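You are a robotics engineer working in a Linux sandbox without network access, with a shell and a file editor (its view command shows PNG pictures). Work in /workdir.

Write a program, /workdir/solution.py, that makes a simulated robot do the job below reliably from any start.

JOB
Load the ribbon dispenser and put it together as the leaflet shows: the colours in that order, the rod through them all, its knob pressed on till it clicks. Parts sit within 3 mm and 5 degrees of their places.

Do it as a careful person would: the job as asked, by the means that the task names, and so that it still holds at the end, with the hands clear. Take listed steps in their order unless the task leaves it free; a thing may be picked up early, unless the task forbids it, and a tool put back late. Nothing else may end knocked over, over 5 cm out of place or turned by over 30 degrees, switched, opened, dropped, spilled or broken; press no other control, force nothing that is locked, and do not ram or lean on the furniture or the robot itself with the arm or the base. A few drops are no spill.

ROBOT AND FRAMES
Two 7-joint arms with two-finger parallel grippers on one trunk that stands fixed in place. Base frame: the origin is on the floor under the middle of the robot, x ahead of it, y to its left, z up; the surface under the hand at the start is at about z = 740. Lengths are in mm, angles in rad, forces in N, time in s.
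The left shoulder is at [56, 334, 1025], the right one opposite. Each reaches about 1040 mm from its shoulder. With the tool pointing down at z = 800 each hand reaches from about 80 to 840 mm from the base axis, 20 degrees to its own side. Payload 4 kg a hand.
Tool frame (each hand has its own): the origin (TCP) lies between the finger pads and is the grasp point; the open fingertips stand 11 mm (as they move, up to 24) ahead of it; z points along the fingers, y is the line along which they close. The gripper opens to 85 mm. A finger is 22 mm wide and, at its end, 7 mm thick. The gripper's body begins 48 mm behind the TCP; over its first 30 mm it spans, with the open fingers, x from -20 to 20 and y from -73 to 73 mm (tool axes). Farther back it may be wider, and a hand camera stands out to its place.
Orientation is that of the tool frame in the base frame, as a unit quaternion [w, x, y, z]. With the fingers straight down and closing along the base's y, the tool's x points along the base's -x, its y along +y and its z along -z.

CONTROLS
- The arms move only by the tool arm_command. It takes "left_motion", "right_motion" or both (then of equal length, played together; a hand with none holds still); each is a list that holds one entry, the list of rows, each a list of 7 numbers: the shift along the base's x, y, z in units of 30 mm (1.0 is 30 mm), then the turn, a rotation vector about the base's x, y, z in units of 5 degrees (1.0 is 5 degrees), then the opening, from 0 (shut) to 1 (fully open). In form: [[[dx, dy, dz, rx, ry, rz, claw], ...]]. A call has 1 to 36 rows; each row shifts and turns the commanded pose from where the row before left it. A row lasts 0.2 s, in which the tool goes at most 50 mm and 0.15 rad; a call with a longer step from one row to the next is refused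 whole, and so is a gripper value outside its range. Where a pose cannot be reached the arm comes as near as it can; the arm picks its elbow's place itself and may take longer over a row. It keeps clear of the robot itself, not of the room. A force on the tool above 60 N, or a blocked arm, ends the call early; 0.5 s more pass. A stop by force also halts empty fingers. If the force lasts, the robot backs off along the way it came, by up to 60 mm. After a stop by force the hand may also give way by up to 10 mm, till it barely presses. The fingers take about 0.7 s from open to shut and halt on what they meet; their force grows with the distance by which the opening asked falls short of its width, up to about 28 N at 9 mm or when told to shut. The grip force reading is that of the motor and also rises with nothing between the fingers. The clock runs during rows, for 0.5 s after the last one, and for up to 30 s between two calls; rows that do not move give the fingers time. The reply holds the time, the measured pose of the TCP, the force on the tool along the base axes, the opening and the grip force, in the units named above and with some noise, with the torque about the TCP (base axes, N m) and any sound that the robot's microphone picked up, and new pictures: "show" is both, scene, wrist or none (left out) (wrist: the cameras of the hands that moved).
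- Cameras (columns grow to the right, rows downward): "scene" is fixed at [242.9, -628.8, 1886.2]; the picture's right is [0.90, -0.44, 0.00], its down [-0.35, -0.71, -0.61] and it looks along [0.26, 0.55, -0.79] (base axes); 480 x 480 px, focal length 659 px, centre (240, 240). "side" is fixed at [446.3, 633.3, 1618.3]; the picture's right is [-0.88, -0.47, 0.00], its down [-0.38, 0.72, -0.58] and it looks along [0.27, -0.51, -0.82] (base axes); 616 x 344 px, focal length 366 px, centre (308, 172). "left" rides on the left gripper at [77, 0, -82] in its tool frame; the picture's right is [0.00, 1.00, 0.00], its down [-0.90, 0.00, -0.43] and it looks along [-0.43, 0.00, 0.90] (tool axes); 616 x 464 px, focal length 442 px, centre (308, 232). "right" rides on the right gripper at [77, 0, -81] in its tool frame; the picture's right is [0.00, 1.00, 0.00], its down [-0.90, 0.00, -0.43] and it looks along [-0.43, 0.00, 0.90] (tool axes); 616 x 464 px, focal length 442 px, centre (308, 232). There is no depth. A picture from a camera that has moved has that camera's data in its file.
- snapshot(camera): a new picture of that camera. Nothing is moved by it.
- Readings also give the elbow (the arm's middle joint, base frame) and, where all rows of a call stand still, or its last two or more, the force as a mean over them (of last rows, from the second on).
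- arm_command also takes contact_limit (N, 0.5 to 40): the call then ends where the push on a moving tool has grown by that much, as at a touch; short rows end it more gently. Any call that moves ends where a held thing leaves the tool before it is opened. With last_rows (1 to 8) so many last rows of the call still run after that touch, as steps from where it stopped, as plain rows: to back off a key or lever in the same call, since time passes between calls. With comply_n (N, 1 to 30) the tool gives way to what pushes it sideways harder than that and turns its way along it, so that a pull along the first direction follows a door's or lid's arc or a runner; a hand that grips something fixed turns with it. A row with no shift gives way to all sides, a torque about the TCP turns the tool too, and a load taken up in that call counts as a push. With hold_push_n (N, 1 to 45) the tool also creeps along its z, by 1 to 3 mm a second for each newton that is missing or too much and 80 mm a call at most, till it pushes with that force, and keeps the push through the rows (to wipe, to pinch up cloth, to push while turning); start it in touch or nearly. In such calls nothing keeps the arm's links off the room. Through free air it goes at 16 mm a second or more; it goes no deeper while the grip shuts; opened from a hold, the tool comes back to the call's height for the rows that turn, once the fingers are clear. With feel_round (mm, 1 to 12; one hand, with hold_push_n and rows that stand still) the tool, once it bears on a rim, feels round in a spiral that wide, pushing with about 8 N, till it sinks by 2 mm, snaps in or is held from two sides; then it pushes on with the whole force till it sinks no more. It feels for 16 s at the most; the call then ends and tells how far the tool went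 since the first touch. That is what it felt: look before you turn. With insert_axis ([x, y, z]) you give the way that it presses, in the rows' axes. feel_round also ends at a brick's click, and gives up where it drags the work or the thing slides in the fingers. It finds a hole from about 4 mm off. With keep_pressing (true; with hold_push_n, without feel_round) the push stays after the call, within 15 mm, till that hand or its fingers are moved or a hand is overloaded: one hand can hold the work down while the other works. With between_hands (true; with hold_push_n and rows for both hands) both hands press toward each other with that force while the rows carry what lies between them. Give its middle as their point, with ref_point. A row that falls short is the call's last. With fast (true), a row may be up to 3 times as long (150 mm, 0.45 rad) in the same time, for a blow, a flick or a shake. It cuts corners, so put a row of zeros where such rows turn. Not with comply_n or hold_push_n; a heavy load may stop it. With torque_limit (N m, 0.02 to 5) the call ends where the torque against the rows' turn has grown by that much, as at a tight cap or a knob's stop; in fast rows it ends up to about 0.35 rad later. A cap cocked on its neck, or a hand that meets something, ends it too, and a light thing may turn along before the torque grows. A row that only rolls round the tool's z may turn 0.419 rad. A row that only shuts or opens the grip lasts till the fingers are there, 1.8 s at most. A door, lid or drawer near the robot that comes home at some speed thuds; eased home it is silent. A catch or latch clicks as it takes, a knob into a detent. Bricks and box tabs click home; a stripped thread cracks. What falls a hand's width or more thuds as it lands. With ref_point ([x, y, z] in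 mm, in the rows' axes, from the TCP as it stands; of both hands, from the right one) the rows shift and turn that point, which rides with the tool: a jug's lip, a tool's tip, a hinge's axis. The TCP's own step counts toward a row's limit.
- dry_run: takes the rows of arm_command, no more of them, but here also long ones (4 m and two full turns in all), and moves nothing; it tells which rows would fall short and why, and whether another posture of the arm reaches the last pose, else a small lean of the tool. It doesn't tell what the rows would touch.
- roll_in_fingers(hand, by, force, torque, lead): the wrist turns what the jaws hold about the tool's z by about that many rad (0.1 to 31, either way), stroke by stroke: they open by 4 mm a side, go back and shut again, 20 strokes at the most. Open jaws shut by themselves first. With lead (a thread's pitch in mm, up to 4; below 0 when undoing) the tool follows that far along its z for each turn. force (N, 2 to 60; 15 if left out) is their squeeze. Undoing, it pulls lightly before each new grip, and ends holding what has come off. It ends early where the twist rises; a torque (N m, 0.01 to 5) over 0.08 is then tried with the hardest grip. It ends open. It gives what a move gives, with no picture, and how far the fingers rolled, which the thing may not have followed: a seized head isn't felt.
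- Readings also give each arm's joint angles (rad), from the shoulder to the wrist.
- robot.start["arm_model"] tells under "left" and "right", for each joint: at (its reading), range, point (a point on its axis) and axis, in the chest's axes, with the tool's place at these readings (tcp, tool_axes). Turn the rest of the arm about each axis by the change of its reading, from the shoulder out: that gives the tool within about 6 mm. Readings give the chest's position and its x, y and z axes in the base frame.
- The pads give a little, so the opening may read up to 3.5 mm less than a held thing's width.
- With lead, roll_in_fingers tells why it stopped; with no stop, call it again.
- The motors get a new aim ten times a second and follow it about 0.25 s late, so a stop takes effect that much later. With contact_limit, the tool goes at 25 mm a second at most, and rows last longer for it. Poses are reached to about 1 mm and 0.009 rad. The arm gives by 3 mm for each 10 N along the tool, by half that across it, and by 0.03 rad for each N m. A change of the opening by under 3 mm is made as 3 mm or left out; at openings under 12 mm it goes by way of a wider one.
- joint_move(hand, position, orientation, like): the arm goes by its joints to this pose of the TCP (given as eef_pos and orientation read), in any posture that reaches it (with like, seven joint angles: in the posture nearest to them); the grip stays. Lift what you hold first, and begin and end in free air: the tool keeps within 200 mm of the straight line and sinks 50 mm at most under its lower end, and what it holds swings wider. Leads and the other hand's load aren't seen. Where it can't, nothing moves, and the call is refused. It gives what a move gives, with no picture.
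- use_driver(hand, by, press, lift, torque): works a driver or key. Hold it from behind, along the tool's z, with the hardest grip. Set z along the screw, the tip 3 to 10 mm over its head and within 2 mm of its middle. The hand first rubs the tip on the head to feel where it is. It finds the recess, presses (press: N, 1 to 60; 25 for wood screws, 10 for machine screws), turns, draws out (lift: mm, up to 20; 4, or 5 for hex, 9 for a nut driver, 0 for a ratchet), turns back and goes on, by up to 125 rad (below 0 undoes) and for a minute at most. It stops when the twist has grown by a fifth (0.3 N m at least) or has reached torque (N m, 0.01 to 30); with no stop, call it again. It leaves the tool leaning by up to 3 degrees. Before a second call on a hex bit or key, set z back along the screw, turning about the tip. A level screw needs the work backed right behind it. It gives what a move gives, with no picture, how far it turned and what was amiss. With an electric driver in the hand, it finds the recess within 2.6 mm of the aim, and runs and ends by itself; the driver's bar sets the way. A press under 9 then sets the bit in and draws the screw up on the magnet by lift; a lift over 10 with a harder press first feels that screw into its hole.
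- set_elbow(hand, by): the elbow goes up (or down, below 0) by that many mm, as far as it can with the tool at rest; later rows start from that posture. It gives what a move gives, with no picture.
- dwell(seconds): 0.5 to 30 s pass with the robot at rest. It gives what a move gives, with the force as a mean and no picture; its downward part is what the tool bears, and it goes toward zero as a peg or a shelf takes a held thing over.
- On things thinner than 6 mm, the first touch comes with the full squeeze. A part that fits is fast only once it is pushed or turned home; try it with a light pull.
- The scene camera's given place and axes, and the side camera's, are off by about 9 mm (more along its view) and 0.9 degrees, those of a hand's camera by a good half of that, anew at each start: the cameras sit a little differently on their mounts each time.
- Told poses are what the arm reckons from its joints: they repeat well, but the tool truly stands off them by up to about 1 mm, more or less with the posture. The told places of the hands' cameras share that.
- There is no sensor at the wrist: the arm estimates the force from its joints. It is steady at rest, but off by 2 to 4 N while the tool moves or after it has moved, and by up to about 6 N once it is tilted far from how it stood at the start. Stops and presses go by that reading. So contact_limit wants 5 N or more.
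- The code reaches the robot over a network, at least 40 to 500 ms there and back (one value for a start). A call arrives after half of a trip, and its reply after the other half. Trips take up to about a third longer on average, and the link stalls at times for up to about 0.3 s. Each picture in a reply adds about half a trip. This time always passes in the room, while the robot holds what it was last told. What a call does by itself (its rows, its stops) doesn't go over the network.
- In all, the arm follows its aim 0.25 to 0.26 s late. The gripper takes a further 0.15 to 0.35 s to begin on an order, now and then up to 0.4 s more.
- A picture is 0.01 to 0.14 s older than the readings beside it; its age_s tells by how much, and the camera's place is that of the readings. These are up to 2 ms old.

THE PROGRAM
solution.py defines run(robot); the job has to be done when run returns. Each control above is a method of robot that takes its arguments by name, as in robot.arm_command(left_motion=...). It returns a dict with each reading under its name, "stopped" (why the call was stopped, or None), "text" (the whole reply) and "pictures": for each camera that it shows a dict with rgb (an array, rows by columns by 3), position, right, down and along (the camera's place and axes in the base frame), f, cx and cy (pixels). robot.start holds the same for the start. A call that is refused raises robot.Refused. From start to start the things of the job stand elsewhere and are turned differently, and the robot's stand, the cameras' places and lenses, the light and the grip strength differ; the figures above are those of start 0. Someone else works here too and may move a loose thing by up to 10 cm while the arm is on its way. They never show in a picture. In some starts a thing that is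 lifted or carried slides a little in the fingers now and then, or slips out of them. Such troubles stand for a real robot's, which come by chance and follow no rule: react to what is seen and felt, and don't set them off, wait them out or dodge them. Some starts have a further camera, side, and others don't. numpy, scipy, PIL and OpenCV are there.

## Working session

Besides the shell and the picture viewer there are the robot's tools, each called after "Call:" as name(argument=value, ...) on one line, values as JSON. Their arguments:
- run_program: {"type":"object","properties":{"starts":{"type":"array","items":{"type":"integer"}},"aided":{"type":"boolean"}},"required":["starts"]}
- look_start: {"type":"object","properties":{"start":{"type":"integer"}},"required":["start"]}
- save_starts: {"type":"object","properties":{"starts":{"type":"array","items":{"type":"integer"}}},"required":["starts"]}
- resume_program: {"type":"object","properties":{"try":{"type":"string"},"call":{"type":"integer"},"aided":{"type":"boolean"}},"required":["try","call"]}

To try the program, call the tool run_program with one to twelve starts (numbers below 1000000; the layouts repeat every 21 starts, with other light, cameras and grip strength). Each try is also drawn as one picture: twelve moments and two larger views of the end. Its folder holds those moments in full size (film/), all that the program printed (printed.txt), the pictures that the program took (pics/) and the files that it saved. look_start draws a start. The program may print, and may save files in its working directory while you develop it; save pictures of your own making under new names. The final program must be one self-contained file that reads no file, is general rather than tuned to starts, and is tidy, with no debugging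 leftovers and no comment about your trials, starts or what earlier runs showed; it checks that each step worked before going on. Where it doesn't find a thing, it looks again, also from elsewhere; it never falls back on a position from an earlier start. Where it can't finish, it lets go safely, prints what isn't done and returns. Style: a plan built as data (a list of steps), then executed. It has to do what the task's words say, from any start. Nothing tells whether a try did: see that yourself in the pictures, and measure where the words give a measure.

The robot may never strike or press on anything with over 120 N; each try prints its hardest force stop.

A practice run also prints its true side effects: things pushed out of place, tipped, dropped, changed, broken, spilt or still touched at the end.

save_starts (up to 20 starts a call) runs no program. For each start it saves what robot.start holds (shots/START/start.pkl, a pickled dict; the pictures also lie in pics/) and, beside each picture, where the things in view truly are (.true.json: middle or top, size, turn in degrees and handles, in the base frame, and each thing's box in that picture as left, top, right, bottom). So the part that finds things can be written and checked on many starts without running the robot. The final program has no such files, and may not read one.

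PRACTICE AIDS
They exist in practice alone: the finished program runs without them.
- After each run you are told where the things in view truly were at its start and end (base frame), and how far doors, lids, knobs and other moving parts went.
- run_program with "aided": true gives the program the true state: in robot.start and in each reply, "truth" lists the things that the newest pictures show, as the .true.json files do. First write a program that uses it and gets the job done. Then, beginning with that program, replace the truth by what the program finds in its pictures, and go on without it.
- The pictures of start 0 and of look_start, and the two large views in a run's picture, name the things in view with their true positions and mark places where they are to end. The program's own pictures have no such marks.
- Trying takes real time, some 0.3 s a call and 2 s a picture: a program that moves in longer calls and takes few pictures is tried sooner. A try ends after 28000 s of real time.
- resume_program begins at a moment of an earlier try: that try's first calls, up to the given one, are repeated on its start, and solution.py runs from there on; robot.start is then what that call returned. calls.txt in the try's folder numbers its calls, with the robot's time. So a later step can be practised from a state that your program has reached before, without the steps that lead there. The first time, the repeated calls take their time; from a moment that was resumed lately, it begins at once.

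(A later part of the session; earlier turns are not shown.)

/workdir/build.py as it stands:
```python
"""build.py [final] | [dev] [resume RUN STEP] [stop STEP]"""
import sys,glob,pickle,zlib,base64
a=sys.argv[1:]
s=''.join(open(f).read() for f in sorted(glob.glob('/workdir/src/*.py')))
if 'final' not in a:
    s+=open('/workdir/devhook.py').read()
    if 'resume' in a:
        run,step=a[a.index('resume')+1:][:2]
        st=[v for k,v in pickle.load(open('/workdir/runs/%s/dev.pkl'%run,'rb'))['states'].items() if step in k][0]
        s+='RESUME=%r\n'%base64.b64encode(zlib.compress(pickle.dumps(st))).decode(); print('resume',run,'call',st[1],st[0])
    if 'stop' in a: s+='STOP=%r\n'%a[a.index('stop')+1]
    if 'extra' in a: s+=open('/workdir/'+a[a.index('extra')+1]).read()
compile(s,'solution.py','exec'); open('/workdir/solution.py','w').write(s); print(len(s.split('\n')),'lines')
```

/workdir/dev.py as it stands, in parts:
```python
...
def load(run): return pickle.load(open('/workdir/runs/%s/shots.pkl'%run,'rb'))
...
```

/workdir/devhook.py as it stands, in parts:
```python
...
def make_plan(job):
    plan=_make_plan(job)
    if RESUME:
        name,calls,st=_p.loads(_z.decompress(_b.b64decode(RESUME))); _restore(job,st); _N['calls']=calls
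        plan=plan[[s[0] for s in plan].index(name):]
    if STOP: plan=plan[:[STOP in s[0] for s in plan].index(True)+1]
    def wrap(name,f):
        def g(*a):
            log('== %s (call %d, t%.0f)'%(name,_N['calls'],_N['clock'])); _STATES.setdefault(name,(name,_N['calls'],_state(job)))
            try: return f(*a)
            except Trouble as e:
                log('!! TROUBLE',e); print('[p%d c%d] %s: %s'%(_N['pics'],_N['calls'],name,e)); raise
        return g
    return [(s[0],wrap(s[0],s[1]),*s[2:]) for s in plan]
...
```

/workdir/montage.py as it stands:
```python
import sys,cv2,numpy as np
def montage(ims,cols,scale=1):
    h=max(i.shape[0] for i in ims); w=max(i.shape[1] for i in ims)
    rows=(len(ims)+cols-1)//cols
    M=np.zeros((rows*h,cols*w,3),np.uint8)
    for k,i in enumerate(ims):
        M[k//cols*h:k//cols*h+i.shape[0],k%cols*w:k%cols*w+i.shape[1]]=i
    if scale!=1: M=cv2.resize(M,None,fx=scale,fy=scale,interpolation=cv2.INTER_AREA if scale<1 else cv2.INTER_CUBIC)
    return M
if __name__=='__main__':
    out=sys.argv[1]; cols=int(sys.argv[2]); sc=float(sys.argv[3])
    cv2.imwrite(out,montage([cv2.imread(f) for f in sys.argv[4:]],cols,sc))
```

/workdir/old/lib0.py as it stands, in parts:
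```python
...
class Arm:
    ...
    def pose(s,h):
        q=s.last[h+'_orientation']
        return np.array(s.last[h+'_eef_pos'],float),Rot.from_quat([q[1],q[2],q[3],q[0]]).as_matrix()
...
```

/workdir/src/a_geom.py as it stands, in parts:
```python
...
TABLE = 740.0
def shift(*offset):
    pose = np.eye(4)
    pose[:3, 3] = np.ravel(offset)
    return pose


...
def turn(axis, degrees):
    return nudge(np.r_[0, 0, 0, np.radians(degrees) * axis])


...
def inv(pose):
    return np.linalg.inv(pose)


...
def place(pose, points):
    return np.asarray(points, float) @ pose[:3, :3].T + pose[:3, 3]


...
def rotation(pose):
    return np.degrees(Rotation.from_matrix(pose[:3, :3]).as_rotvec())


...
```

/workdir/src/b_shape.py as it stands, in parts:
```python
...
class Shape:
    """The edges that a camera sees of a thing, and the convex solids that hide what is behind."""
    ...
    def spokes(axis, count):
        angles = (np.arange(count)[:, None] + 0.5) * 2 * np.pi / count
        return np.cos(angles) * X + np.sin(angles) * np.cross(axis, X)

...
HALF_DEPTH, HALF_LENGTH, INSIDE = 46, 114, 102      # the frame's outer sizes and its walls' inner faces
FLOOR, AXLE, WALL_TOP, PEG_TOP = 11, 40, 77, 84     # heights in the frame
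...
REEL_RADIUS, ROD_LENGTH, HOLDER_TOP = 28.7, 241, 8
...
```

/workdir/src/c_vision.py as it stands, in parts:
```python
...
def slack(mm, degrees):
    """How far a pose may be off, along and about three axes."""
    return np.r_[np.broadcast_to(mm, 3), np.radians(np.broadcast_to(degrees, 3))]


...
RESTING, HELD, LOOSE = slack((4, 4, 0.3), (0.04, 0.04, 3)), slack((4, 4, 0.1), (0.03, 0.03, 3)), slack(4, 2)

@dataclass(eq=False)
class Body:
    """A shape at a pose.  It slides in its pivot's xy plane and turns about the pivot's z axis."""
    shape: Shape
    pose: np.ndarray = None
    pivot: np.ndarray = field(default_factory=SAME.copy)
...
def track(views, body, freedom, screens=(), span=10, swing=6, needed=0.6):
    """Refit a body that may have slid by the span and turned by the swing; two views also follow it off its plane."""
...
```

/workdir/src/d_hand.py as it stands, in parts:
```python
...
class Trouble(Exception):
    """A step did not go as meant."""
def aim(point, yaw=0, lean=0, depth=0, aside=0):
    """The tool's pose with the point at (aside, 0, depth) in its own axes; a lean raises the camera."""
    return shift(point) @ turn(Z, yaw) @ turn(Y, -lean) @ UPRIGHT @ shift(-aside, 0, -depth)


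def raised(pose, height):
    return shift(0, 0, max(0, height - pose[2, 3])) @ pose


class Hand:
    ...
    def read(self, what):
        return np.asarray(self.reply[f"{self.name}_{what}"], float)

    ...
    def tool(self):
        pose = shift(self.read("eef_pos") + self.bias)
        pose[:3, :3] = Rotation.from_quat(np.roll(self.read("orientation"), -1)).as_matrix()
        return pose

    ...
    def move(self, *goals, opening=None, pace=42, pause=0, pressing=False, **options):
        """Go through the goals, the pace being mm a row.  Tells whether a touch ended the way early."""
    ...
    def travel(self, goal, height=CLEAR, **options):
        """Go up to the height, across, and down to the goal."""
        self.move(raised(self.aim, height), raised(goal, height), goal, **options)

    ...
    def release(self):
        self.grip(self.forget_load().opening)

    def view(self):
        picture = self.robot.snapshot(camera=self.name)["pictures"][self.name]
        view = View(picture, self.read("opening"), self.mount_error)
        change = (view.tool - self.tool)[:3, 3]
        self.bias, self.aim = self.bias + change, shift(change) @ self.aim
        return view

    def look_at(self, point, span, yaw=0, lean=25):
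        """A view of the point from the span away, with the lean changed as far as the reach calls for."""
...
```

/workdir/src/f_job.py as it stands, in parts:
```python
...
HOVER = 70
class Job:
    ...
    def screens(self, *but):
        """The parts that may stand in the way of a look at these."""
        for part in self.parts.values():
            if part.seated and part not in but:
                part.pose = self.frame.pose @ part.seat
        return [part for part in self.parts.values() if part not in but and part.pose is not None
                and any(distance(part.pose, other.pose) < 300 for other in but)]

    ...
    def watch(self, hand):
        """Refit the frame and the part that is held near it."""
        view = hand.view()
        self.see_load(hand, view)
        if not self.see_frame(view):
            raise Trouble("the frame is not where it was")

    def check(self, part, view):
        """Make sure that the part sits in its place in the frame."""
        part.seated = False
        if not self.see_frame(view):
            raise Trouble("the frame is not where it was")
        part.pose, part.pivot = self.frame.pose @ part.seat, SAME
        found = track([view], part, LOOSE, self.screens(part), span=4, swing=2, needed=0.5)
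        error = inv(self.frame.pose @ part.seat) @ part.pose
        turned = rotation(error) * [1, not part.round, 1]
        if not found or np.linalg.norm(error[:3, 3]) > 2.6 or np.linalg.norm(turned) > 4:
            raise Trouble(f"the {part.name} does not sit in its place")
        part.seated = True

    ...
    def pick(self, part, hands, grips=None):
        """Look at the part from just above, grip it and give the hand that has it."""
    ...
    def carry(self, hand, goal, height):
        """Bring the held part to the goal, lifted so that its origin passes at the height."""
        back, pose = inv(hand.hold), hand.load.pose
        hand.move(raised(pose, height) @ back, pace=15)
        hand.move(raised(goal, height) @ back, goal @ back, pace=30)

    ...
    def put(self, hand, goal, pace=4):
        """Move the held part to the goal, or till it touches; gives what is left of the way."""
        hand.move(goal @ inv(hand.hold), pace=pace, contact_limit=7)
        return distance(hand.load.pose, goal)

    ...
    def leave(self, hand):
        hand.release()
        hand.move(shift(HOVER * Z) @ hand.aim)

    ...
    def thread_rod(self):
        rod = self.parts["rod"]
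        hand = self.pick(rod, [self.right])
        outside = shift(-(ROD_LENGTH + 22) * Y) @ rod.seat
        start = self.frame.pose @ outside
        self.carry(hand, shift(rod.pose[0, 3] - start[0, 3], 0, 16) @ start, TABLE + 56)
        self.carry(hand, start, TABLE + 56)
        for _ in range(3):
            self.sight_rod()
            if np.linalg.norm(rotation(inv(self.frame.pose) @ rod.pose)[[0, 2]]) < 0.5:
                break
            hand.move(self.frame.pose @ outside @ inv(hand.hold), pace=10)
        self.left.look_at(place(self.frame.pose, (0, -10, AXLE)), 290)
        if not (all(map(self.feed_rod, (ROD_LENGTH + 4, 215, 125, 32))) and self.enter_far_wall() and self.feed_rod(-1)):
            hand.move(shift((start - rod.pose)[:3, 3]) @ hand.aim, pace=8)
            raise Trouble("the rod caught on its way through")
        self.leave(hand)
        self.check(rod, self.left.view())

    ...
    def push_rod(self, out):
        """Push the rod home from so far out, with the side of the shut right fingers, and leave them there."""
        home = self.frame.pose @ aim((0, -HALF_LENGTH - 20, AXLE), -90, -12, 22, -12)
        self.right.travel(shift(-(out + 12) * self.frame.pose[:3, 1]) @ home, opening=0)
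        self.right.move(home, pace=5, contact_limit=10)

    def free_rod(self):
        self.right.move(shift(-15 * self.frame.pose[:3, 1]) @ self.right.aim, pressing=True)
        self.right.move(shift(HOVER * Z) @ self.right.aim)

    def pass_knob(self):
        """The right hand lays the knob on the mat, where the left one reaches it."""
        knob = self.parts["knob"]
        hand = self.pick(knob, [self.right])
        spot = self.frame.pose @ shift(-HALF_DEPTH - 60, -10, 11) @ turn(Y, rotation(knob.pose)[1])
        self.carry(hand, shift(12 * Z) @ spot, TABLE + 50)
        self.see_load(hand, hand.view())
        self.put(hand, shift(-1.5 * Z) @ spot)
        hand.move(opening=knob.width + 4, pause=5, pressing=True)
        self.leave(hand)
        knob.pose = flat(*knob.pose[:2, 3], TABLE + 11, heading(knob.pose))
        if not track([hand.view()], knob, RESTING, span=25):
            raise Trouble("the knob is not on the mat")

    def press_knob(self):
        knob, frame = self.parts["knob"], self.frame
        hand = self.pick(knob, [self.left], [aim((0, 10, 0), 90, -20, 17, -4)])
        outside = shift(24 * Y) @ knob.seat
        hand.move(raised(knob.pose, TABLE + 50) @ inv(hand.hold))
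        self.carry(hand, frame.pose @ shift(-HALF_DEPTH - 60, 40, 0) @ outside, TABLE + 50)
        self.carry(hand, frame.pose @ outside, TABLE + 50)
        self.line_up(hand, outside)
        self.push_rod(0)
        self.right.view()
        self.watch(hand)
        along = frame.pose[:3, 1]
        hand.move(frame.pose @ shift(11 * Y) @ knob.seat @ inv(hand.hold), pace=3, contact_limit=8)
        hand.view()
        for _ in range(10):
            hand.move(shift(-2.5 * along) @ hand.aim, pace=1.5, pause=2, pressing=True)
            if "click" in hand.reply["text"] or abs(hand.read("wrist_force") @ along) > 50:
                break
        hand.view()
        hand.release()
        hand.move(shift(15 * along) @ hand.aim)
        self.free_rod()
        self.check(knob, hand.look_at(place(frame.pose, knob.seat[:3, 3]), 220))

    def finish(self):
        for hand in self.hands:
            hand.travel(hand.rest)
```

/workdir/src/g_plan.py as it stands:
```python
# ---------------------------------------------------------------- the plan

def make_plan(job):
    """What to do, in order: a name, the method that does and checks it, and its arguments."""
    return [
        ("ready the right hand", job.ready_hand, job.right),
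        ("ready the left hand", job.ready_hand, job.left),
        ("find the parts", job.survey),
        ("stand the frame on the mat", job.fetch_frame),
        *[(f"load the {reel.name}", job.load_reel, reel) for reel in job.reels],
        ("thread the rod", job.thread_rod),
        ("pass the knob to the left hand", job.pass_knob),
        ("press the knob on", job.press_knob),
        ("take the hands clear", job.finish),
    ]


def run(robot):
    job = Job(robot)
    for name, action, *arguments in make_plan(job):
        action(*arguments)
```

Call:
resume_program(try="010_start1", call=117)

```text
start 1: the program ran to its end; ended at 300 s after 47 calls; force stops 0; side effects: ribbon knob is still touched; picture: runs/015_start1/film.png
truly, at the start (base frame, mm): dispenser frame middle [695.0, -12.0, 782.0], turned -124.0 degrees; ribbon reel middle [717.0, 301.0, 777.0], turned 170.0 degrees; ribbon reel middle [615.0, 253.0, 777.0], turned 170.0 degrees; ribbon reel middle [706.0, 237.0, 777.0], turned 170.0 degrees; ribbon reel middle [638.0, 381.0, 777.0], turned 170.0 degrees; ribbon reel middle [729.0, 365.0, 777.0], turned 170.0 degrees; ribbon reel middle [627.0, 317.0, 777.0], turned 170.0 degrees; back panel middle [799.0, 286.0, 781.0], turned -100.0 degrees; notched guide middle [705.0, -325.0, 766.0], turned -90.0 degrees; reel rod middle [656.0, -325.0, 764.0], turned 0.0 degrees; dispenser lid middle [788.0, -325.0, 773.0], turned -90.0 degrees; end knob middle [605.0, -325.0, 759.0], turned 180.0 degrees; rod board middle [710.0, -325.0, 752.0], turned -90.0 degrees; reel rack middle [700.0, 304.0, 752.0], turned -100.0 degrees
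truly, at the end (base frame, mm): dispenser frame middle [470.0, 141.0, 782.0], turned -116.0 degrees; ribbon reel middle [508.0, 217.0, 781.0], turned -26.0 degrees; ribbon reel middle [493.0, 186.0, 781.0], turned -26.0 degrees; ribbon reel middle [478.0, 156.0, 781.0], turned 154.0 degrees; ribbon reel middle [463.0, 125.0, 781.0], turned 154.0 degrees; ribbon reel middle [448.0, 95.0, 781.0], turned 154.0 degrees; ribbon reel middle [433.0, 64.0, 781.0], turned 154.0 degrees; back panel middle [802.0, 288.0, 781.0], turned -101.0 degrees; notched guide middle [705.0, -325.0, 766.0], turned -90.0 degrees; reel rod middle [468.0, 138.0, 780.0], turned -26.0 degrees; dispenser lid middle [788.0, -325.0, 773.0], turned -90.0 degrees; end knob middle [392.0, 11.0, 764.0], turned -1.0 degrees; reel rack middle [704.0, 308.0, 752.0], turned -101.0 degrees
[p15 c164] pass the knob to the left hand: the knob is not in the fingers as it should be
EXC Trouble('the knob is not in the fingers as it should be')
calls 164 pics 15 clock 299 real 119
```

```bash
cd /workdir; ./L 015 thread | tail -14;  ./L 015 pass; python montage.py v/a.png 2 1 runs/015_start1/f014.jpg runs/015_start1/f015.jpg
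```

```text
 c143 t268 r n4 d[0.4 16.9 -0.2] @ [496.4, -160.4, 790.9] F [-0.1, -2.2, -1.7] o 21.6 {'cl': 10} 
 fit p9 frame OK m0.87 n786 [499.66 1.84 740.18 0. -0.04 -0.] moved [-0.38 8.04 0.18 0. -0.04 0.04]
 c145 t270 r n3 d[-0.6 -8.2 -0.3] r[0.5 -0. 0.] @ [496.9, -168.6, 790.8] F [0.1, 0.3, -1.7] o 21.6 
 c146 t271 r n4 d[-0.3 16.8 0.1] @ [496.0, -151.1, 790.6] F [0.6, -2.5, -1.0] o 21.6 {'cl': 10} 
 fit p10 frame OK m0.91 n783 [498.92 11.07 740.15 -0. -0.04 0.05] moved [-0.74 9.23 0.15 -0. -0.04 0.05]
 c148 t273 r n2 d[-0.3 -7.4 0.8] r[-1. -0. 0.1] @ [496.2, -158.6, 792.1] F [0.2, 0.2, -0.6] o 21.6 
 c149 t274 r n4 d[-0.2 16.1 -0.8] @ [495.4, -142.6, 791.2] F [0.1, -2.0, -1.0] o 21.6 {'cl': 10} 
 fit p11 frame OK m0.84 n824 [498.74 10.73 740.04 -0. -0.04 -0.05] moved [-0.18 -0.34 0.04 -0. -0.04 -0.1]
 c151 t276 r n4 d[0.2 16.8 -0.1] @ [496.2, -125.9, 791.1] F [0.2, -3.3, -2.6] o 21.6 {'cl': 10} 
 fit p12 frame OK m0.86 n830 [498.85 11.57 740.11 -0.01 -0.04 -0.05] moved [0.11 0.84 0.11 -0.01 -0.04 0.]
 c153 t278 r n1 d[0. 0. 0.] @ [496.2, -126.1, 791.1] F [0.2, -3.3, -2.5] o 38.4 
 c154 t279 r n2 d[0. 0. 70.] @ [495.6, -126.1, 860.7] F [1.3, -0.5, -0.5] o 38.4 
 fit p13 frame OK m0.86 n828 [498.86 11.65 740.16 -0.01 -0.04 -0.05] moved [0. 0.08 0.16 -0.01 -0.04 -0.]
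 fit p13 rod OK m0.87 n105 [498.92 -102.12 782.15 1.7 -0.03 0.01] moved [0.19 0.22 1.98 1.71 0. 0.06]
== pass the knob to the left hand (call 155, t279)
 c156 t283 l n11 d[-14.9 367.2 55.3] r[-0. 25. 0.] @ [427.8, 349.5, 1019.1] F [-1.0, 0.6, -0.4] o 85.1 
 c157 t290 r n33 d[110. -200.2 -14.7] r[-0.2 -22. 180.4] @ [604.3, -327.2, 846.1] F [-1.3, 0.8, -0.1] o 35.6 
 fit p14 knob OK m0.86 n115 [606.01 -335.1 758.01 0.01 0. 0.61] moved [-0.06 -0.06 0.07 0. 0. 0.63]
 c159 t291 r n1 d[0.7 1.4 -35.4] r[0. -0. 0.6] @ [605.9, -325.9, 811.3] F [-0.6, 0.3, 1.5] o 35.6 
 c160 t293 r n5 d[-0. 0.1 -35.] @ [605.0, -325.7, 775.6] F [-0.9, -0.4, -0.4] o 35.6 {'cl': 8} 
 c161 t295 r n1 d[0. 0. 0.] @ [605.1, -326.0, 776.1] F [-0.8, -0.9, -0.2] o 21.6 
 c162 t296 r n3 d[-0.7 -1. 32.2] r[-0.1 -0.1 -0.1] @ [605.0, -327.0, 807.8] F [-0.3, 0.7, -1.7] o 21.6 
 c163 t299 r n15 d[-213.1 337.1 -26.9] r[-0. -0. -0.7] @ [391.8, 10.7, 781.1] F [-1.1, -1.2, 0.2] o 21.6 
 fit p15 knob FAIL m0.27 n109 [392.86 1.37 762.86 0.16 -0.05 -0.02] moved [-0. 0. 0. -0. -0. 0.]
!! TROUBLE the knob is not in the fingers as it should be
```

View /workdir/v/a.png

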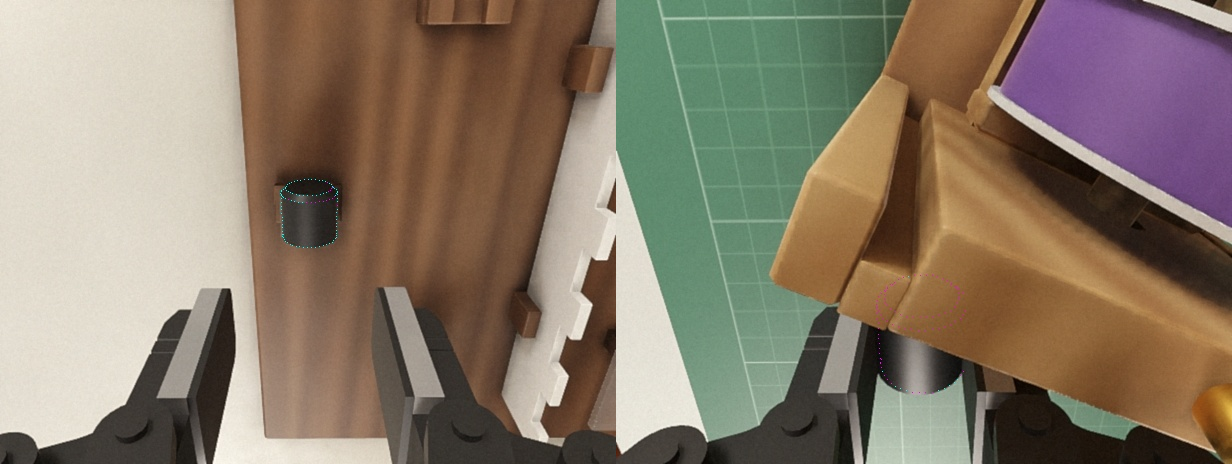

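```bash
cd /workdir; ./L 015 thread | sed -n '8,26p'; grep -h "t2[56].* r n" runs/015_start1/log.txt | sed -E 's/.*(c[0-9]+) .*T (\[[^]]*\]).*/\1 \2/' | tr '\n' ' '
```

```text
 c124 t236 r n3 d[0.4 0.3 32.8] r[0.1 -0.1 -0.1] @ [655.7, -458.1, 808.2] F [0.5, -1.1, -1.0] o 21.6 
 c125 t237 r n3 d[0. 52.7 -0.6] r[0. -0. 0.1] @ [655.9, -405.8, 807.4] F [-0.8, -2.1, -1.0] o 21.6 
 c126 t238 r n1 d[-0.2 -0.1 0.6] r[-0. 0. -0.1] @ [655.8, -405.8, 807.3] F [-0.8, -2.0, -0.9] o 21.6 
 c127 t240 r n7 d[-155.1 0.1 -16.6] r[0. -0. 0.1] @ [500.2, -406.2, 790.9] F [0.7, -2.9, -1.2] o 21.6 
 c128 t245 l n14 d[-61.5 -470. -128.1] r[-0. -56. 0.] @ [367.3, -121.1, 891.5] F [-2.0, 2.7, 1.3] o 85.1 
 c130 t248 l n10 d[139.5 -0. 60.1] r[-0. 52. 0.] @ [507.2, -121.3, 951.4] F [0.8, 0.6, 0.6] o 85.1 
 fit p3 frame OK m0.75 n500 [500.62 -6.95 740.21 -0. -0. 0.18] moved [1. -0.96 0.21 -0. -0. 0.05]
 fit p3 rod OK m0.93 n355 [502.88 -382.4 779.87 0.08 0. 0.48] moved [3.01 1.09 0.7 0.06 0. 0.45]
 c132 t250 l n6 d[-62.8 103. 12.6] r[-0. -21. -0.] @ [443.7, -17.6, 963.7] F [-0.3, 0.3, 0.3] o 85.1 
 c134 t252 r n4 d[-0. 16.7 -0.1] @ [500.7, -388.9, 791.6] F [-0.5, -2.9, -1.3] o 21.6 {'cl': 10} 
 fit p5 frame OK m0.87 n845 [500.55 -6.33 740.27 -0. -0.03 0.22] moved [-0.07 0.61 0.27 -0. -0.03 0.04]
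 c136 t255 r n7 d[-0.9 30. -0.4] @ [500.3, -359.0, 790.8] F [-0.5, -3.6, -1.2] o 21.6 {'cl': 10} 
 fit p6 frame OK m0.87 n846 [500.56 -6.34 740.32 -0. -0.03 0.21] moved [0.01 -0.01 0.32 -0. -0.03 -0.]
 c138 t260 r n19 d[-1. 90.1 0.5] @ [497.6, -269.7, 790.7] F [1.2, -1.4, -0.9] o 21.6 {'cl': 10} 
 fit p7 frame OK m0.87 n833 [500.05 -6.23 740.24 -0. -0.03 -0.04] moved [-0.51 0.11 0.24 -0. -0.03 -0.25]
 c140 t265 r n19 d[-0.3 93.9 0.6] @ [497.5, -175.9, 790.2] F [0.1, -2.1, -1.8] o 21.6 {'cl': 10} 
 fit p8 frame OK m0.87 n823 [500.03 -6.21 740.21 0. -0.03 -0.05] moved [-0.01 0.03 0.21 0. -0.03 -0.01]
 c142 t266 r n2 d[-1.3 -0.7 0.5] r[-0.1 -0. -0.6] @ [496.4, -176.7, 791.4] F [-0.3, -1.6, -2.2] o 21.6 
 c143 t268 r n4 d[0.4 16.9 -0.2] @ [496.4, -160.4, 790.9] F [-0.1, -2.2, -1.7] o 21.6 {'cl': 10} 
c134 [0.54, -0.27, -0.06] c136 [0.45, -0.17, -0.04] c138 [0.15, -0.12, 0.05] c140 [0.47, -0.2, 0.15] c142 [0.47, -0.22, 0.01] c143 [0.33, -0.25, -0.08] 
```

```bash
cd /workdir; python - <<'E'
s=open('src/f_job.py').read()
a=s.index("        self.left.look_at(place(self.frame.pose, (0, -10, AXLE)), 290)"); b=s.index('    def pass_knob')
s=s[:a]+'''        self.brace(self.left, (0, HALF_LENGTH, AXLE + 22))
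        through = all(map(self.feed_rod, (ROD_LENGTH + 4, 215, 125, 33))) and self.enter_far_wall()
        if through:
            self.feed_rod(-3)
            self.leave(hand)
        else:
            hand.move(shift((start - rod.pose)[:3, 3]) @ hand.aim, pace=8)
        self.stand_off(self.left)
        if not through:
            raise Trouble("the rod caught on its way through")
        self.check(rod, self.left.look_at(place(self.frame.pose, AXLE * Z), 290), ON_AXLE)

    def feed_rod(self, out):
        """Slide the held rod on till so much of it is left outside; tells whether it got there."""
        hand, at_wall = self.right, (0, min(out, ROD_LENGTH), 0)
        way = place(self.frame.pose @ shift(0, -out, -0.4) @ hand.load.seat, at_wall) - place(hand.load.pose, at_wall)
        return not hand.move(shift(way) @ hand.aim, pace=4, contact_limit=8)

    def enter_far_wall(self):
        """Try for the far hole, with the rod's tip straight ahead and then a little to each side."""
        hand, hold = self.right, self.right.hold
        for axis in (0 * X, *Shape.spokes(Y, 6), *(1.8 * Shape.spokes(Y, 5))):
            hand.hold = hold @ turn(axis, 0.5)
            hand.move(self.frame.pose @ shift(-33 * Y) @ hand.load.seat @ inv(hand.hold), pace=4)
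            if self.feed_rod(13):
                return True
        return False

    def brace(self, hand, point):
        """Set the side of the shut fingers against a point at the hand's own end of the frame."""
        goal = self.frame.pose @ aim(point, 90 * hand.side, -12, 22, -12)
        hand.travel(shift(20 * hand.side * self.frame.pose[:3, 1]) @ goal, opening=0)
        hand.move(goal, pace=5, contact_limit=10)

    def stand_off(self, hand):
        hand.move(shift(15 * hand.side * self.frame.pose[:3, 1]) @ hand.aim, pressing=True)
        hand.move(shift(HOVER * Z) @ hand.aim)

'''+s[b:]
s=s.replace("self.push_rod(0)","self.brace(self.right, (0, -HALF_LENGTH - 20, AXLE))")
s=s.replace('''        hand.move(shift(15 * along) @ hand.aim)
        self.free_rod()
''','''        self.stand_off(hand)
        self.stand_off(self.right)
''')
s=s.replace("def check(self, part, view):","def check(self, part, view, freedom=LOOSE):").replace("track([view], part, LOOSE, self.screens(part), span=4","track([view], part, freedom, self.screens(part), span=4")
s=s.replace("self.carry(hand, shift(12 * Z) @ spot, TABLE + 50)","self.carry(hand, shift(12 * Z) @ spot, TABLE + 110)")
s=s.replace('''        hand.move(raised(knob.pose, TABLE + 50) @ inv(hand.hold))
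        self.carry(hand, frame.pose @ shift(-HALF_DEPTH - 60, 40, 0) @ outside, TABLE + 50)
        self.carry(hand, frame.pose @ outside, TABLE + 50)
''','''        self.carry(hand, frame.pose @ outside, TABLE + 110)
''')
s=s.replace("self.check(knob, hand.look_at(place(frame.pose, knob.seat[:3, 3]), 220))","self.check(knob, hand.look_at(place(frame.pose, knob.seat[:3, 3]), 220), ON_AXLE)")
open('src/f_job.py','w').write(s)
s=open('src/c_vision.py').read()
s=s.replace("\n\n\n@dataclass(eq=False)\nclass Body","\nON_AXLE = slack((0.5, 4, 0.2), 0.1)\n\n\n@dataclass(eq=False)\nclass Body")
open('src/c_vision.py','w').write(s)
E
python build.py resume 010_start1 thread
```

```text
resume 010_start1 call 117 thread the rod
1149 lines
```

Call:
resume_program(try="010_start1", call=117)

```text
start 1: the program ran to its end; ended at 331 s after 52 calls; force stops 0; side effects: ribbon knob is still touched; picture: runs/016_start1/film.png
truly, at the start (base frame, mm): dispenser frame middle [695.0, -12.0, 782.0], turned -124.0 degrees; ribbon reel middle [717.0, 301.0, 777.0], turned 170.0 degrees; ribbon reel middle [615.0, 253.0, 777.0], turned 170.0 degrees; ribbon reel middle [706.0, 237.0, 777.0], turned 170.0 degrees; ribbon reel middle [638.0, 381.0, 777.0], turned 170.0 degrees; ribbon reel middle [729.0, 365.0, 777.0], turned 170.0 degrees; ribbon reel middle [627.0, 317.0, 777.0], turned 170.0 degrees; back panel middle [799.0, 286.0, 781.0], turned -100.0 degrees; notched guide middle [705.0, -325.0, 766.0], turned -90.0 degrees; reel rod middle [656.0, -325.0, 764.0], turned 0.0 degrees; dispenser lid middle [788.0, -325.0, 773.0], turned -90.0 degrees; end knob middle [605.0, -325.0, 759.0], turned 180.0 degrees; rod board middle [710.0, -325.0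, 752.0], turned -90.0 degrees; reel rack middle [700.0, 304.0, 752.0], turned -100.0 degrees
truly, at the end (base frame, mm): dispenser frame middle [499.0, -7.0, 782.0], turned -90.0 degrees; ribbon reel middle [498.0, 77.0, 781.0], turned -179.0 degrees; ribbon reel middle [498.0, 44.0, 781.0], turned 1.0 degrees; ribbon reel middle [500.0, 9.0, 781.0], turned 180.0 degrees; ribbon reel middle [500.0, -25.0, 781.0], turned -180.0 degrees; ribbon reel middle [498.0, -59.0, 781.0], turned 0.0 degrees; ribbon reel middle [500.0, -92.0, 781.0], turned -180.0 degrees; back panel middle [799.0, 286.0, 781.0], turned -100.0 degrees; notched guide middle [705.0, -325.0, 766.0], turned -90.0 degrees; reel rod middle [500.0, -11.0, 780.0], turned 0.0 degrees; dispenser lid middle [788.0, -325.0, 773.0], turned -90.0 degrees; end knob middle [499.0, 141.0, 779.0], turned 0.0 degrees; reel rack middle [701.0, 304.0, 752.0], turned -100.0 degrees; rod board middle [710.0, -325.0, 752.0], turned -90.0 degrees
[p9 c169] press the knob on: the frame is not where it was
EXC Trouble('the frame is not where it was')
calls 169 pics 9 clock 331 real 151
```

```bash
cd /workdir; ./L 016 thread | tail -17;  ./L 016 pass | tail -8; ./L 016 press; python montage.py v/a.png 2 1 runs/016_start1/f008.jpg runs/016_start1/f009.jpg
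```

```text
 fit p3 rod OK m0.97 n358 [502.42 -381.25 780.04 0.03 0.08 0.46] moved [2.02 1.67 0.6 -0.07 0. 0.42]
 c132 t254 l n19 d[-7.4 263.4 -131.3] r[-10.2 10.1 90.3] @ [498.9, 143.0, 819.7] F [-1.1, 1.9, -0.5] o 0.0 
 c133 t255 l n5 d[0.1 -20. 0.7] @ [498.4, 123.0, 820.7] F [0.4, 0.2, -0.1] o 0.0 {'cl': 10} 
 c134 t257 r n4 d[0.4 15.5 0.2] @ [501.5, -389.0, 789.6] F [-0.8, -2.2, -1.3] o 21.6 {'cl': 8} 
 c135 t259 r n8 d[-0.9 29.2 0.5] @ [499.8, -360.8, 790.2] F [0.0, -2.6, -1.5] o 21.6 {'cl': 8} 
 c136 t264 r n23 d[0.1 91. -0.2] @ [500.4, -268.4, 790.0] F [-0.3, -2.5, -0.6] o 21.6 {'cl': 8} 
 c137 t270 r n23 d[-1.2 90.6 -0.1] @ [497.7, -179.0, 789.6] F [1.1, -1.4, -1.2] o 21.6 {'cl': 8} 
 c138 t270 r n1 d[0.6 0.8 0.3] r[0.1 0. -0.3] @ [498.4, -177.8, 790.5] F [0.3, -1.2, -1.1] o 21.6 
 c139 t272 r n6 d[0.7 20. -0.6] @ [498.5, -158.2, 789.8] F [1.2, -1.8, -0.3] o 21.6 {'cl': 8} 
 c140 t274 r n5 d[0.4 16.4 0.1] @ [499.7, -143.0, 789.5] F [1.0, -4.0, -0.6] o 21.6 {'cl': 8} 
 c141 t275 r n1 d[0. 0. 0.] @ [499.6, -142.4, 789.7] F [1.5, -2.9, -0.6] o 38.4 
 c142 t276 r n2 d[0. 0. 70.] @ [499.5, -141.3, 860.5] F [-0.3, -1.9, -1.7] o 38.4 
 c143 t277 l n1 d[-0.1 15. 0.] @ [498.5, 137.7, 820.5] F [-1.3, -0.3, 0.5] o 0.0 
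 c144 t278 l n2 d[0. 0. 70.] @ [498.2, 137.5, 891.4] F [0.4, -1.5, 1.1] o 0.0 
 c145 t284 l n21 d[-54.8 -145.3 72.9] r[23.6 -23.5 -90.3] @ [443.0, -6.2, 963.3] F [-1.5, 0.3, -0.3] o 84.9 
 fit p4 frame OK m0.89 n823 [500.63 -7.11 740.11 0. -0.04 0.19] moved [-0.12 -0.17 0.11 0. -0.04 -0.08]
 fit p4 rod OK m0.94 n97 [501.72 -121.11 780.12 0.01 -0.04 0.2] moved [0.74 -0. 0.02 0.01 0. 0.01]
 c153 t302 r n7 d[-0.5 0.4 92.3] r[0.1 0.1 0.] @ [605.1, -323.7, 868.7] F [0.0, 0.3, -0.6] o 22.1 
 c154 t306 r n16 d[-211.4 317.5 -87.] r[-0. -0. -0.4] @ [393.1, -6.8, 781.4] F [-0.4, -0.5, 1.5] o 22.1 
 fit p6 knob OK m0.80 n103 [393.78 -16.24 764.45 0.5 0.11 0.1] moved [-0.29 0.93 1.35 0.17 0. -0.]
 c156 t308 r n4 d[0. -0.9 -14.9] r[-0.2 -0. -0.] @ [392.7, -7.0, 768.0] F [-0.8, 0.7, 4.1] o 22.1 {'cl': 7} 
 c157 t310 r n5 d[0. 0. 0.] @ [393.0, -7.3, 766.7] F [-0.9, 0.0, 2.3] o 25.5 
 c158 t311 r n1 d[0. 0. 0.] @ [393.0, -7.2, 766.7] F [-0.9, 0.0, 2.3] o 35.6 
 c159 t312 r n2 d[0. 0. 70.] @ [393.1, -7.8, 837.2] F [-1.1, 1.3, 0.2] o 35.6 
 fit p7 knob OK m0.85 n116 [401.63 -17.34 751.27 0. 0. 0.2] moved [7.93 -0.46 0.27 0. 0. 0.15]
== press the knob on (call 160, t312)
 c161 t316 r n15 d[36.4 -342.3 182.8] r[0. -0.1 -90.2] @ [429.4, -349.2, 1019.6] F [0.2, 1.2, -0.8] o 35.6 
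 c162 t321 l n18 d[-28.4 -347.8 -184.1] r[-12.8 12.7 90.2] @ [400.2, 1.9, 835.2] F [1.0, 0.8, 1.7] o 36.8 
 fit p8 knob OK m0.78 n121 [402. -16.39 751.39 0. -0. 0.] moved [0.38 0.95 0.12 0. -0. -0.19]
 c164 t323 l n1 d[0.5 0.8 -34.8] r[0. -0. -0.2] @ [400.3, 3.1, 799.9] F [-1.1, 0.8, 0.2] o 36.8 
 c165 t325 l n5 d[0.4 0. -34.5] @ [401.8, 3.4, 766.0] F [0.4, 1.5, 1.0] o 36.8 {'cl': 8} 
 c166 t326 l n1 d[0. 0. 0.] @ [402.0, 3.5, 766.5] F [1.1, 1.7, 2.2] o 21.6 
 c167 t328 l n7 d[0.5 0.9 98.9] r[-0. 0.1 -0.1] @ [401.5, 4.0, 865.0] F [0.2, -0.9, -1.4] o 21.6 
 c168 t331 l n9 d[98.1 148.3 -69.9] r[0. -0. 0.2] @ [499.1, 152.5, 794.4] F [-0.1, 0.3, -0.4] o 21.6 
 fit p9 knob OK m0.73 n126 [499.45 131.73 777.65 0.37 0.09 0.06] moved [0.23 -0.8 -1.62 0.31 -0. 0.]
 fit p9 frame FAIL m0.53 n21 [500.63 -7.11 740. 0. 0. 0.19] moved [0. 0. 0. 0. 0. 0.]
!! TROUBLE the frame is not where it was
```

View /workdir/v/a.png

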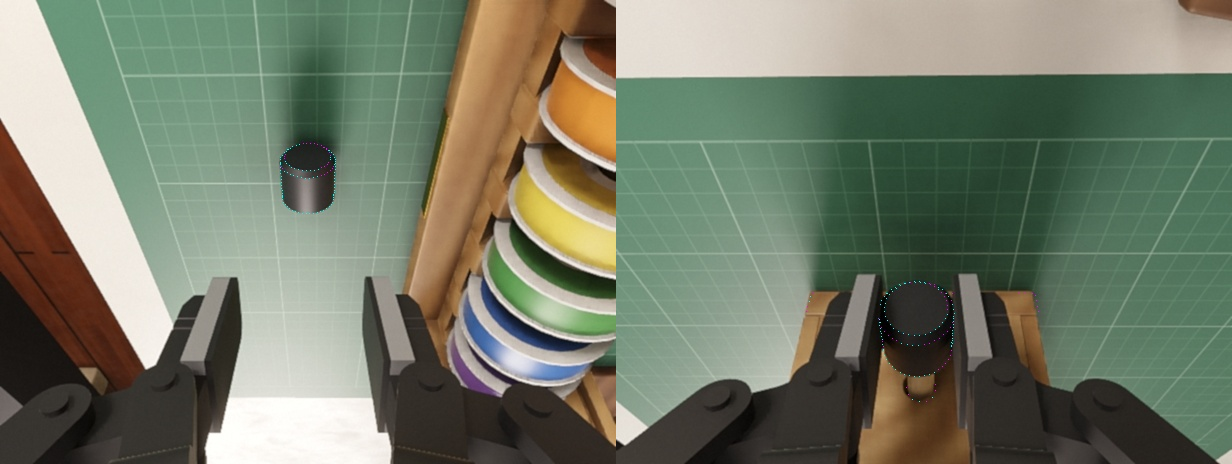

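```bash
cd /workdir; cat > x1.py <<'E'
def _press(self):
    knob, frame = self.parts["knob"], self.frame
    hand = self.pick(knob, [self.left], [aim((0, 10, 0), 90, -20, 17, -4)])
    self.carry(hand, frame.pose @ shift(0,10,95) @ knob.seat, TABLE + 135)
    self.watch(hand)
    outside = shift(17 * Y) @ knob.seat
    hand.move(frame.pose @ shift(0,7,30)@ outside @ inv(hand.hold),frame.pose @ outside @ inv(hand.hold),pace=12)
    self.brace(self.right, (0, -HALF_LENGTH - 20, AXLE))
    along = frame.pose[:3, 1]
    hand.view()
    for dz in (3.8,2.8,1.9,-3.8,-2.8,-1.9,-0.9,0):
        hand.move(frame.pose @ shift(0,0,dz)@ outside @ inv(hand.hold),pace=4,pressing=True)
        st=hand.move(shift(-15*along)@hand.aim,pace=2,contact_limit=7)
        print(dz,st,place(inv(frame.pose)@knob.pose,0*Y),hand.read('wrist_force'),self.right.name,hand.reply['right_wrist_force'],hand.reply['right_eef_pos'])
    hand.view()
    for _ in range(10):
        hand.move(shift(-2.5 * along) @ hand.aim, pace=1.5, pause=2, pressing=True)
        print(place(inv(frame.pose)@knob.pose,0*Y),hand.read('wrist_force'),hand.reply['right_wrist_force'],hand.reply['right_eef_pos'],'click' in hand.reply['text'])
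        if "click" in hand.reply["text"] or abs(hand.read("wrist_force") @ along) > 50:
            break
    hand.view()
    hand.release()
    self.stand_off(hand)
    self.stand_off(self.right)
    self.check(knob, hand.look_at(place(frame.pose, knob.seat[:3, 3]), 220), ON_AXLE)
Job.press_knob=_press
E
python build.py resume 016_start1 press extra x1.py; tail -n 12 runs/016_start1/calls.txt | tr '\n' ';'
```

```text
resume 016_start1 call 160 press the knob on
1175 lines
158 311.2 s arm_command;159 312.4 s arm_command;160 312.5 s snapshot;161 316.5 s arm_command;162 321.3 s arm_command;163 321.5 s snapshot;164 322.6 s arm_command;165 324.7 s arm_command;166 326.1 s arm_command;167 328.1 s arm_command;168 330.7 s arm_command;169 330.9 s snapshot;
```

Call:
resume_program(try="016_start1", call=160)

```text
start 1: the program ran to its end; ended at 403 s after 50 calls; force stops 0; side effects: none; picture: runs/017_start1/film.png
truly, at the start (base frame, mm): dispenser frame middle [695.0, -12.0, 782.0], turned -124.0 degrees; ribbon reel middle [717.0, 301.0, 777.0], turned 170.0 degrees; ribbon reel middle [615.0, 253.0, 777.0], turned 170.0 degrees; ribbon reel middle [706.0, 237.0, 777.0], turned 170.0 degrees; ribbon reel middle [638.0, 381.0, 777.0], turned 170.0 degrees; ribbon reel middle [729.0, 365.0, 777.0], turned 170.0 degrees; ribbon reel middle [627.0, 317.0, 777.0], turned 170.0 degrees; back panel middle [799.0, 286.0, 781.0], turned -100.0 degrees; notched guide middle [705.0, -325.0, 766.0], turned -90.0 degrees; reel rod middle [656.0, -325.0, 764.0], turned 0.0 degrees; dispenser lid middle [788.0, -325.0, 773.0], turned -90.0 degrees; end knob middle [605.0, -325.0, 759.0], turned 180.0 degrees; rod board middle [710.0, -325.0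, 752.0], turned -90.0 degrees; reel rack middle [700.0, 304.0, 752.0], turned -100.0 degrees
truly, at the end (base frame, mm): dispenser frame middle [500.0, -13.0, 782.0], turned -90.0 degrees; ribbon reel middle [499.0, 71.0, 781.0], turned 180.0 degrees; ribbon reel middle [499.0, 37.0, 781.0], turned -180.0 degrees; ribbon reel middle [500.0, 4.0, 781.0], turned 0.0 degrees; ribbon reel middle [500.0, -30.0, 781.0], turned 180.0 degrees; ribbon reel middle [499.0, -64.0, 781.0], turned 0.0 degrees; ribbon reel middle [500.0, -98.0, 781.0], turned 180.0 degrees; back panel middle [799.0, 286.0, 781.0], turned -100.0 degrees; notched guide middle [705.0, -325.0, 766.0], turned -90.0 degrees; reel rod middle [500.0, -17.0, 780.0], turned 0.0 degrees; dispenser lid middle [788.0, -325.0, 773.0], turned -90.0 degrees; end knob middle [500.0, 114.0, 779.0], turned 0.0 degrees; reel rack middle [701.0, 304.0, 752.0], turned -100.0 degrees; rod board middle [710.0, -325.0, 752.0], turned -90.0 degrees
3.8 True [ -0.25 124.41  43.53] [ 1.6  0.2 -0.4] right [0.6, -1.1, -0.8] [500.5, -159.8, 797.8]
2.8 False [  0.2  117.1   42.28] [-0.2  1.5 -0.2] right [0.6, -1.2, -0.9] [500.5, -160.2, 797.6]
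1.9 False [ -0.2  117.6   42.08] [-0.4  1.3  1.3] right [0.7, -1.1, -0.9] [500.6, -160.3, 797.6]
-3.8 False [  0.56 120.84  36.22] [-0.6  7.  -1.2] right [0.2, -7.0, -0.3] [501.1, -164.4, 797.5]
-2.8 True [  0.57 122.14  37.22] [-1.4  2.3 -0.6] right [1.5, -1.4, -0.5] [501.0, -163.3, 797.4]
-1.9 False [ -0.19 118.74  39.32] [-0.8  6.2  3.7] right [1.7, -3.4, -0.3] [501.0, -164.1, 797.4]
-0.9 False [ -0.15 115.65  40.12] [0.5 1.2 2.4] right [1.4, -2.1, -0.1] [500.8, -163.0, 797.4]
0 False [ -0.9  116.55  40.12] [ 1.1 -1.2 -0.7] right [1.7, -1.5, -0.3] [500.9, -163.1, 797.2]
[ -1.71 114.5   40.13] [ 0.7  1.4 -0.4] [1.6, -1.5, -0.4] [500.9, -163.1, 797.2] False
[ -1.62 112.1   40.13] [1.5 2.1 1.4] [1.5, -1.8, -0.3] [500.9, -163.2, 797.2] False
[ -2.15 111.15  40.27] [ 0.2  4.1 -0.1] [1.7, -3.6, -0.3] [501.1, -163.7, 797.5] False
[ -1.43 109.89  40.12] [-0.1  5.7  0.2] [1.7, -4.8, -0.3] [501.0, -164.9, 797.2] False
[ -1.71 108.59  39.92] [-0.3  7.2  0.1] [2.0, -6.1, 0.0] [501.3, -165.9, 797.4] False
[ -1.21 107.13  40.06] [-0.5  9.   0.2] [1.9, -8.0, 0.1] [501.4, -167.1, 797.2] False
[ -0.69 106.05  39.83] [-0.7 11.8  2.7] [2.0, -9.0, 0.1] [501.6, -168.3, 797.4] False
[ -0.52 104.97  39.91] [-0.3 13.8  2.9] [1.7, -10.7, 0.2] [501.9, -169.4, 797.3] False
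[ -0.22 103.67  39.91] [-0.6 15.3  3.4] [1.5, -12.1, 0.7] [501.9, -170.4, 797.2] False
[ -0.2  102.52  39.95] [-1.  17.2  3.5] [1.4, -13.5, 0.5] [502.1, -171.5, 797.5] False
calls 210 pics 6 clock 403 real 200
```

```bash
cd /workdir; python - <<'E'
s=open('src/f_job.py').read()
a=s.index("    def press_knob"); b=s.index('    def finish')
s=s[:a]+'''    def fit_knob(self):
        knob, frame = self.parts["knob"], self.frame
        hand = self.pick(knob, [self.left], [aim((0, 10, 0), 90, -20, 17, -4)])
        self.carry(hand, frame.pose @ shift(0, 10, 95) @ knob.seat, TABLE + 135)
        self.watch(hand)
        hand.move(*[frame.pose @ shift(0, 20, z) @ knob.seat @ inv(hand.hold) for z in (30, 0.5)], pace=12)
        self.brace(self.right, (0, -HALF_LENGTH - 20, AXLE))
        for z in (0.5, 2.5, -1.5):
            hand.move(frame.pose @ shift(0, 18, z) @ knob.seat @ inv(hand.hold), pace=4)
            if self.put(hand, frame.pose @ shift(0, 1, z) @ knob.seat, pace=3) < 3.5:
                hand.release()
                return self.stand_off(hand)
        hand.move(shift(15 * frame.pose[:3, 1]) @ hand.aim)
        self.stand_off(self.right)
        raise Trouble("the knob does not go over the rod")

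    def squeeze(self, way):
        """Move both hands toward each other by the way; gives the reply."""
        moves = {hand: -way * hand.side * self.frame.pose[:3, 1] for hand in self.hands}
        count = int(abs(way) // 3) + 1
        rows = {f"{hand.name}_motion": [[[*move / count / 30, 0, 0, 0, 0]] * count + [[0] * 7] * 2] for hand, move in moves.items()}
        reply = self.left.robot.arm_command(**rows, show="none")
        for hand, move in moves.items():
            hand.reply = reply
            hand.aim = hand.tool if reply["stopped"] else shift(move) @ hand.aim
        return reply

    def press_knob(self):
        knob, frame = self.parts["knob"], self.frame
        along = frame.pose[:3, 1]
        self.brace(self.left, (0, HALF_LENGTH + 24, AXLE))
        for _ in range(20):
            reply = self.squeeze(2.5)
            print(self.left.read("wrist_force"), self.right.read("wrist_force"), self.left.read("eef_pos"), self.right.read("eef_pos"), rotation(self.left.tool@inv(self.left.aim)), [l for l in reply["text"].split("\\n") if "click" in l or "sound" in l])
            if reply["stopped"] or self.left.read("wrist_force") @ along > 50:
                break
        self.squeeze(-(self.left.tool - self.left.aim)[:3, 3] @ along - 10)
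        for hand in self.hands:
            self.stand_off(hand)
        self.check(knob, self.left.look_at(place(frame.pose, (0, 60, AXLE)), 240), ON_AXLE)

'''+s[b:]
s=s.replace("90 * hand.side, -12, 22, -12)","90 * hand.side, -12, 17, -14)")
open('src/f_job.py','w').write(s)
s=open('src/g_plan.py').read()
s=s.replace('''        ("press the knob on"''','''        ("slip the knob on the rod", job.fit_knob),
        ("press the knob on"''')
open('src/g_plan.py','w').write(s)
s=open('build.py').read()
s=s.replace("        s+='RESUME=","        if 'as' in a: st=(a[a.index('as')+1],*st[1:])\n        s+='RESUME=")
open('build.py','w').write(s)
s=open('devhook.py').read()
s=s.replace("plan=plan[[s[0] for s in plan].index(name):]","plan=plan[[name in s[0] for s in plan].index(True):]")
open('devhook.py','w').write(s)
E
python build.py resume 016_start1 press as slip;  python montage.py v/a.png 2 1 runs/017_start1/f002.jpg runs/017_start1/f006.jpg; grep "fit p[26]" runs/017_start1/log.txt | cut -c1-150
```

```text
resume 016_start1 call 160 slip
1169 lines
  fit p2 knob OK m0.84 n128 [499.9  118.98 872.95   0.32   0.03   0.23] moved [ 0.08  0.61 -0.95  0.25 -0.    0.  ]
  fit p2 frame OK m0.82 n342 [499.76  -7.07 739.13   0.04  -0.01   0.19] moved [-0.87  0.05 -0.87  0.04 -0.01  0.  ]
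  fit p6 frame OK m0.81 n375 [501.26 -12.88 740.1    0.02  -0.01   0.07] moved [ 1.48 -5.82  0.1   0.02 -0.01 -0.12]
  fit p6 knob OK m0.75 n114 [501.15 101.78 780.16   0.02  -0.01   0.07] moved [ 0.04 -0.32  0.02 -0.   -0.   -0.  ]
```

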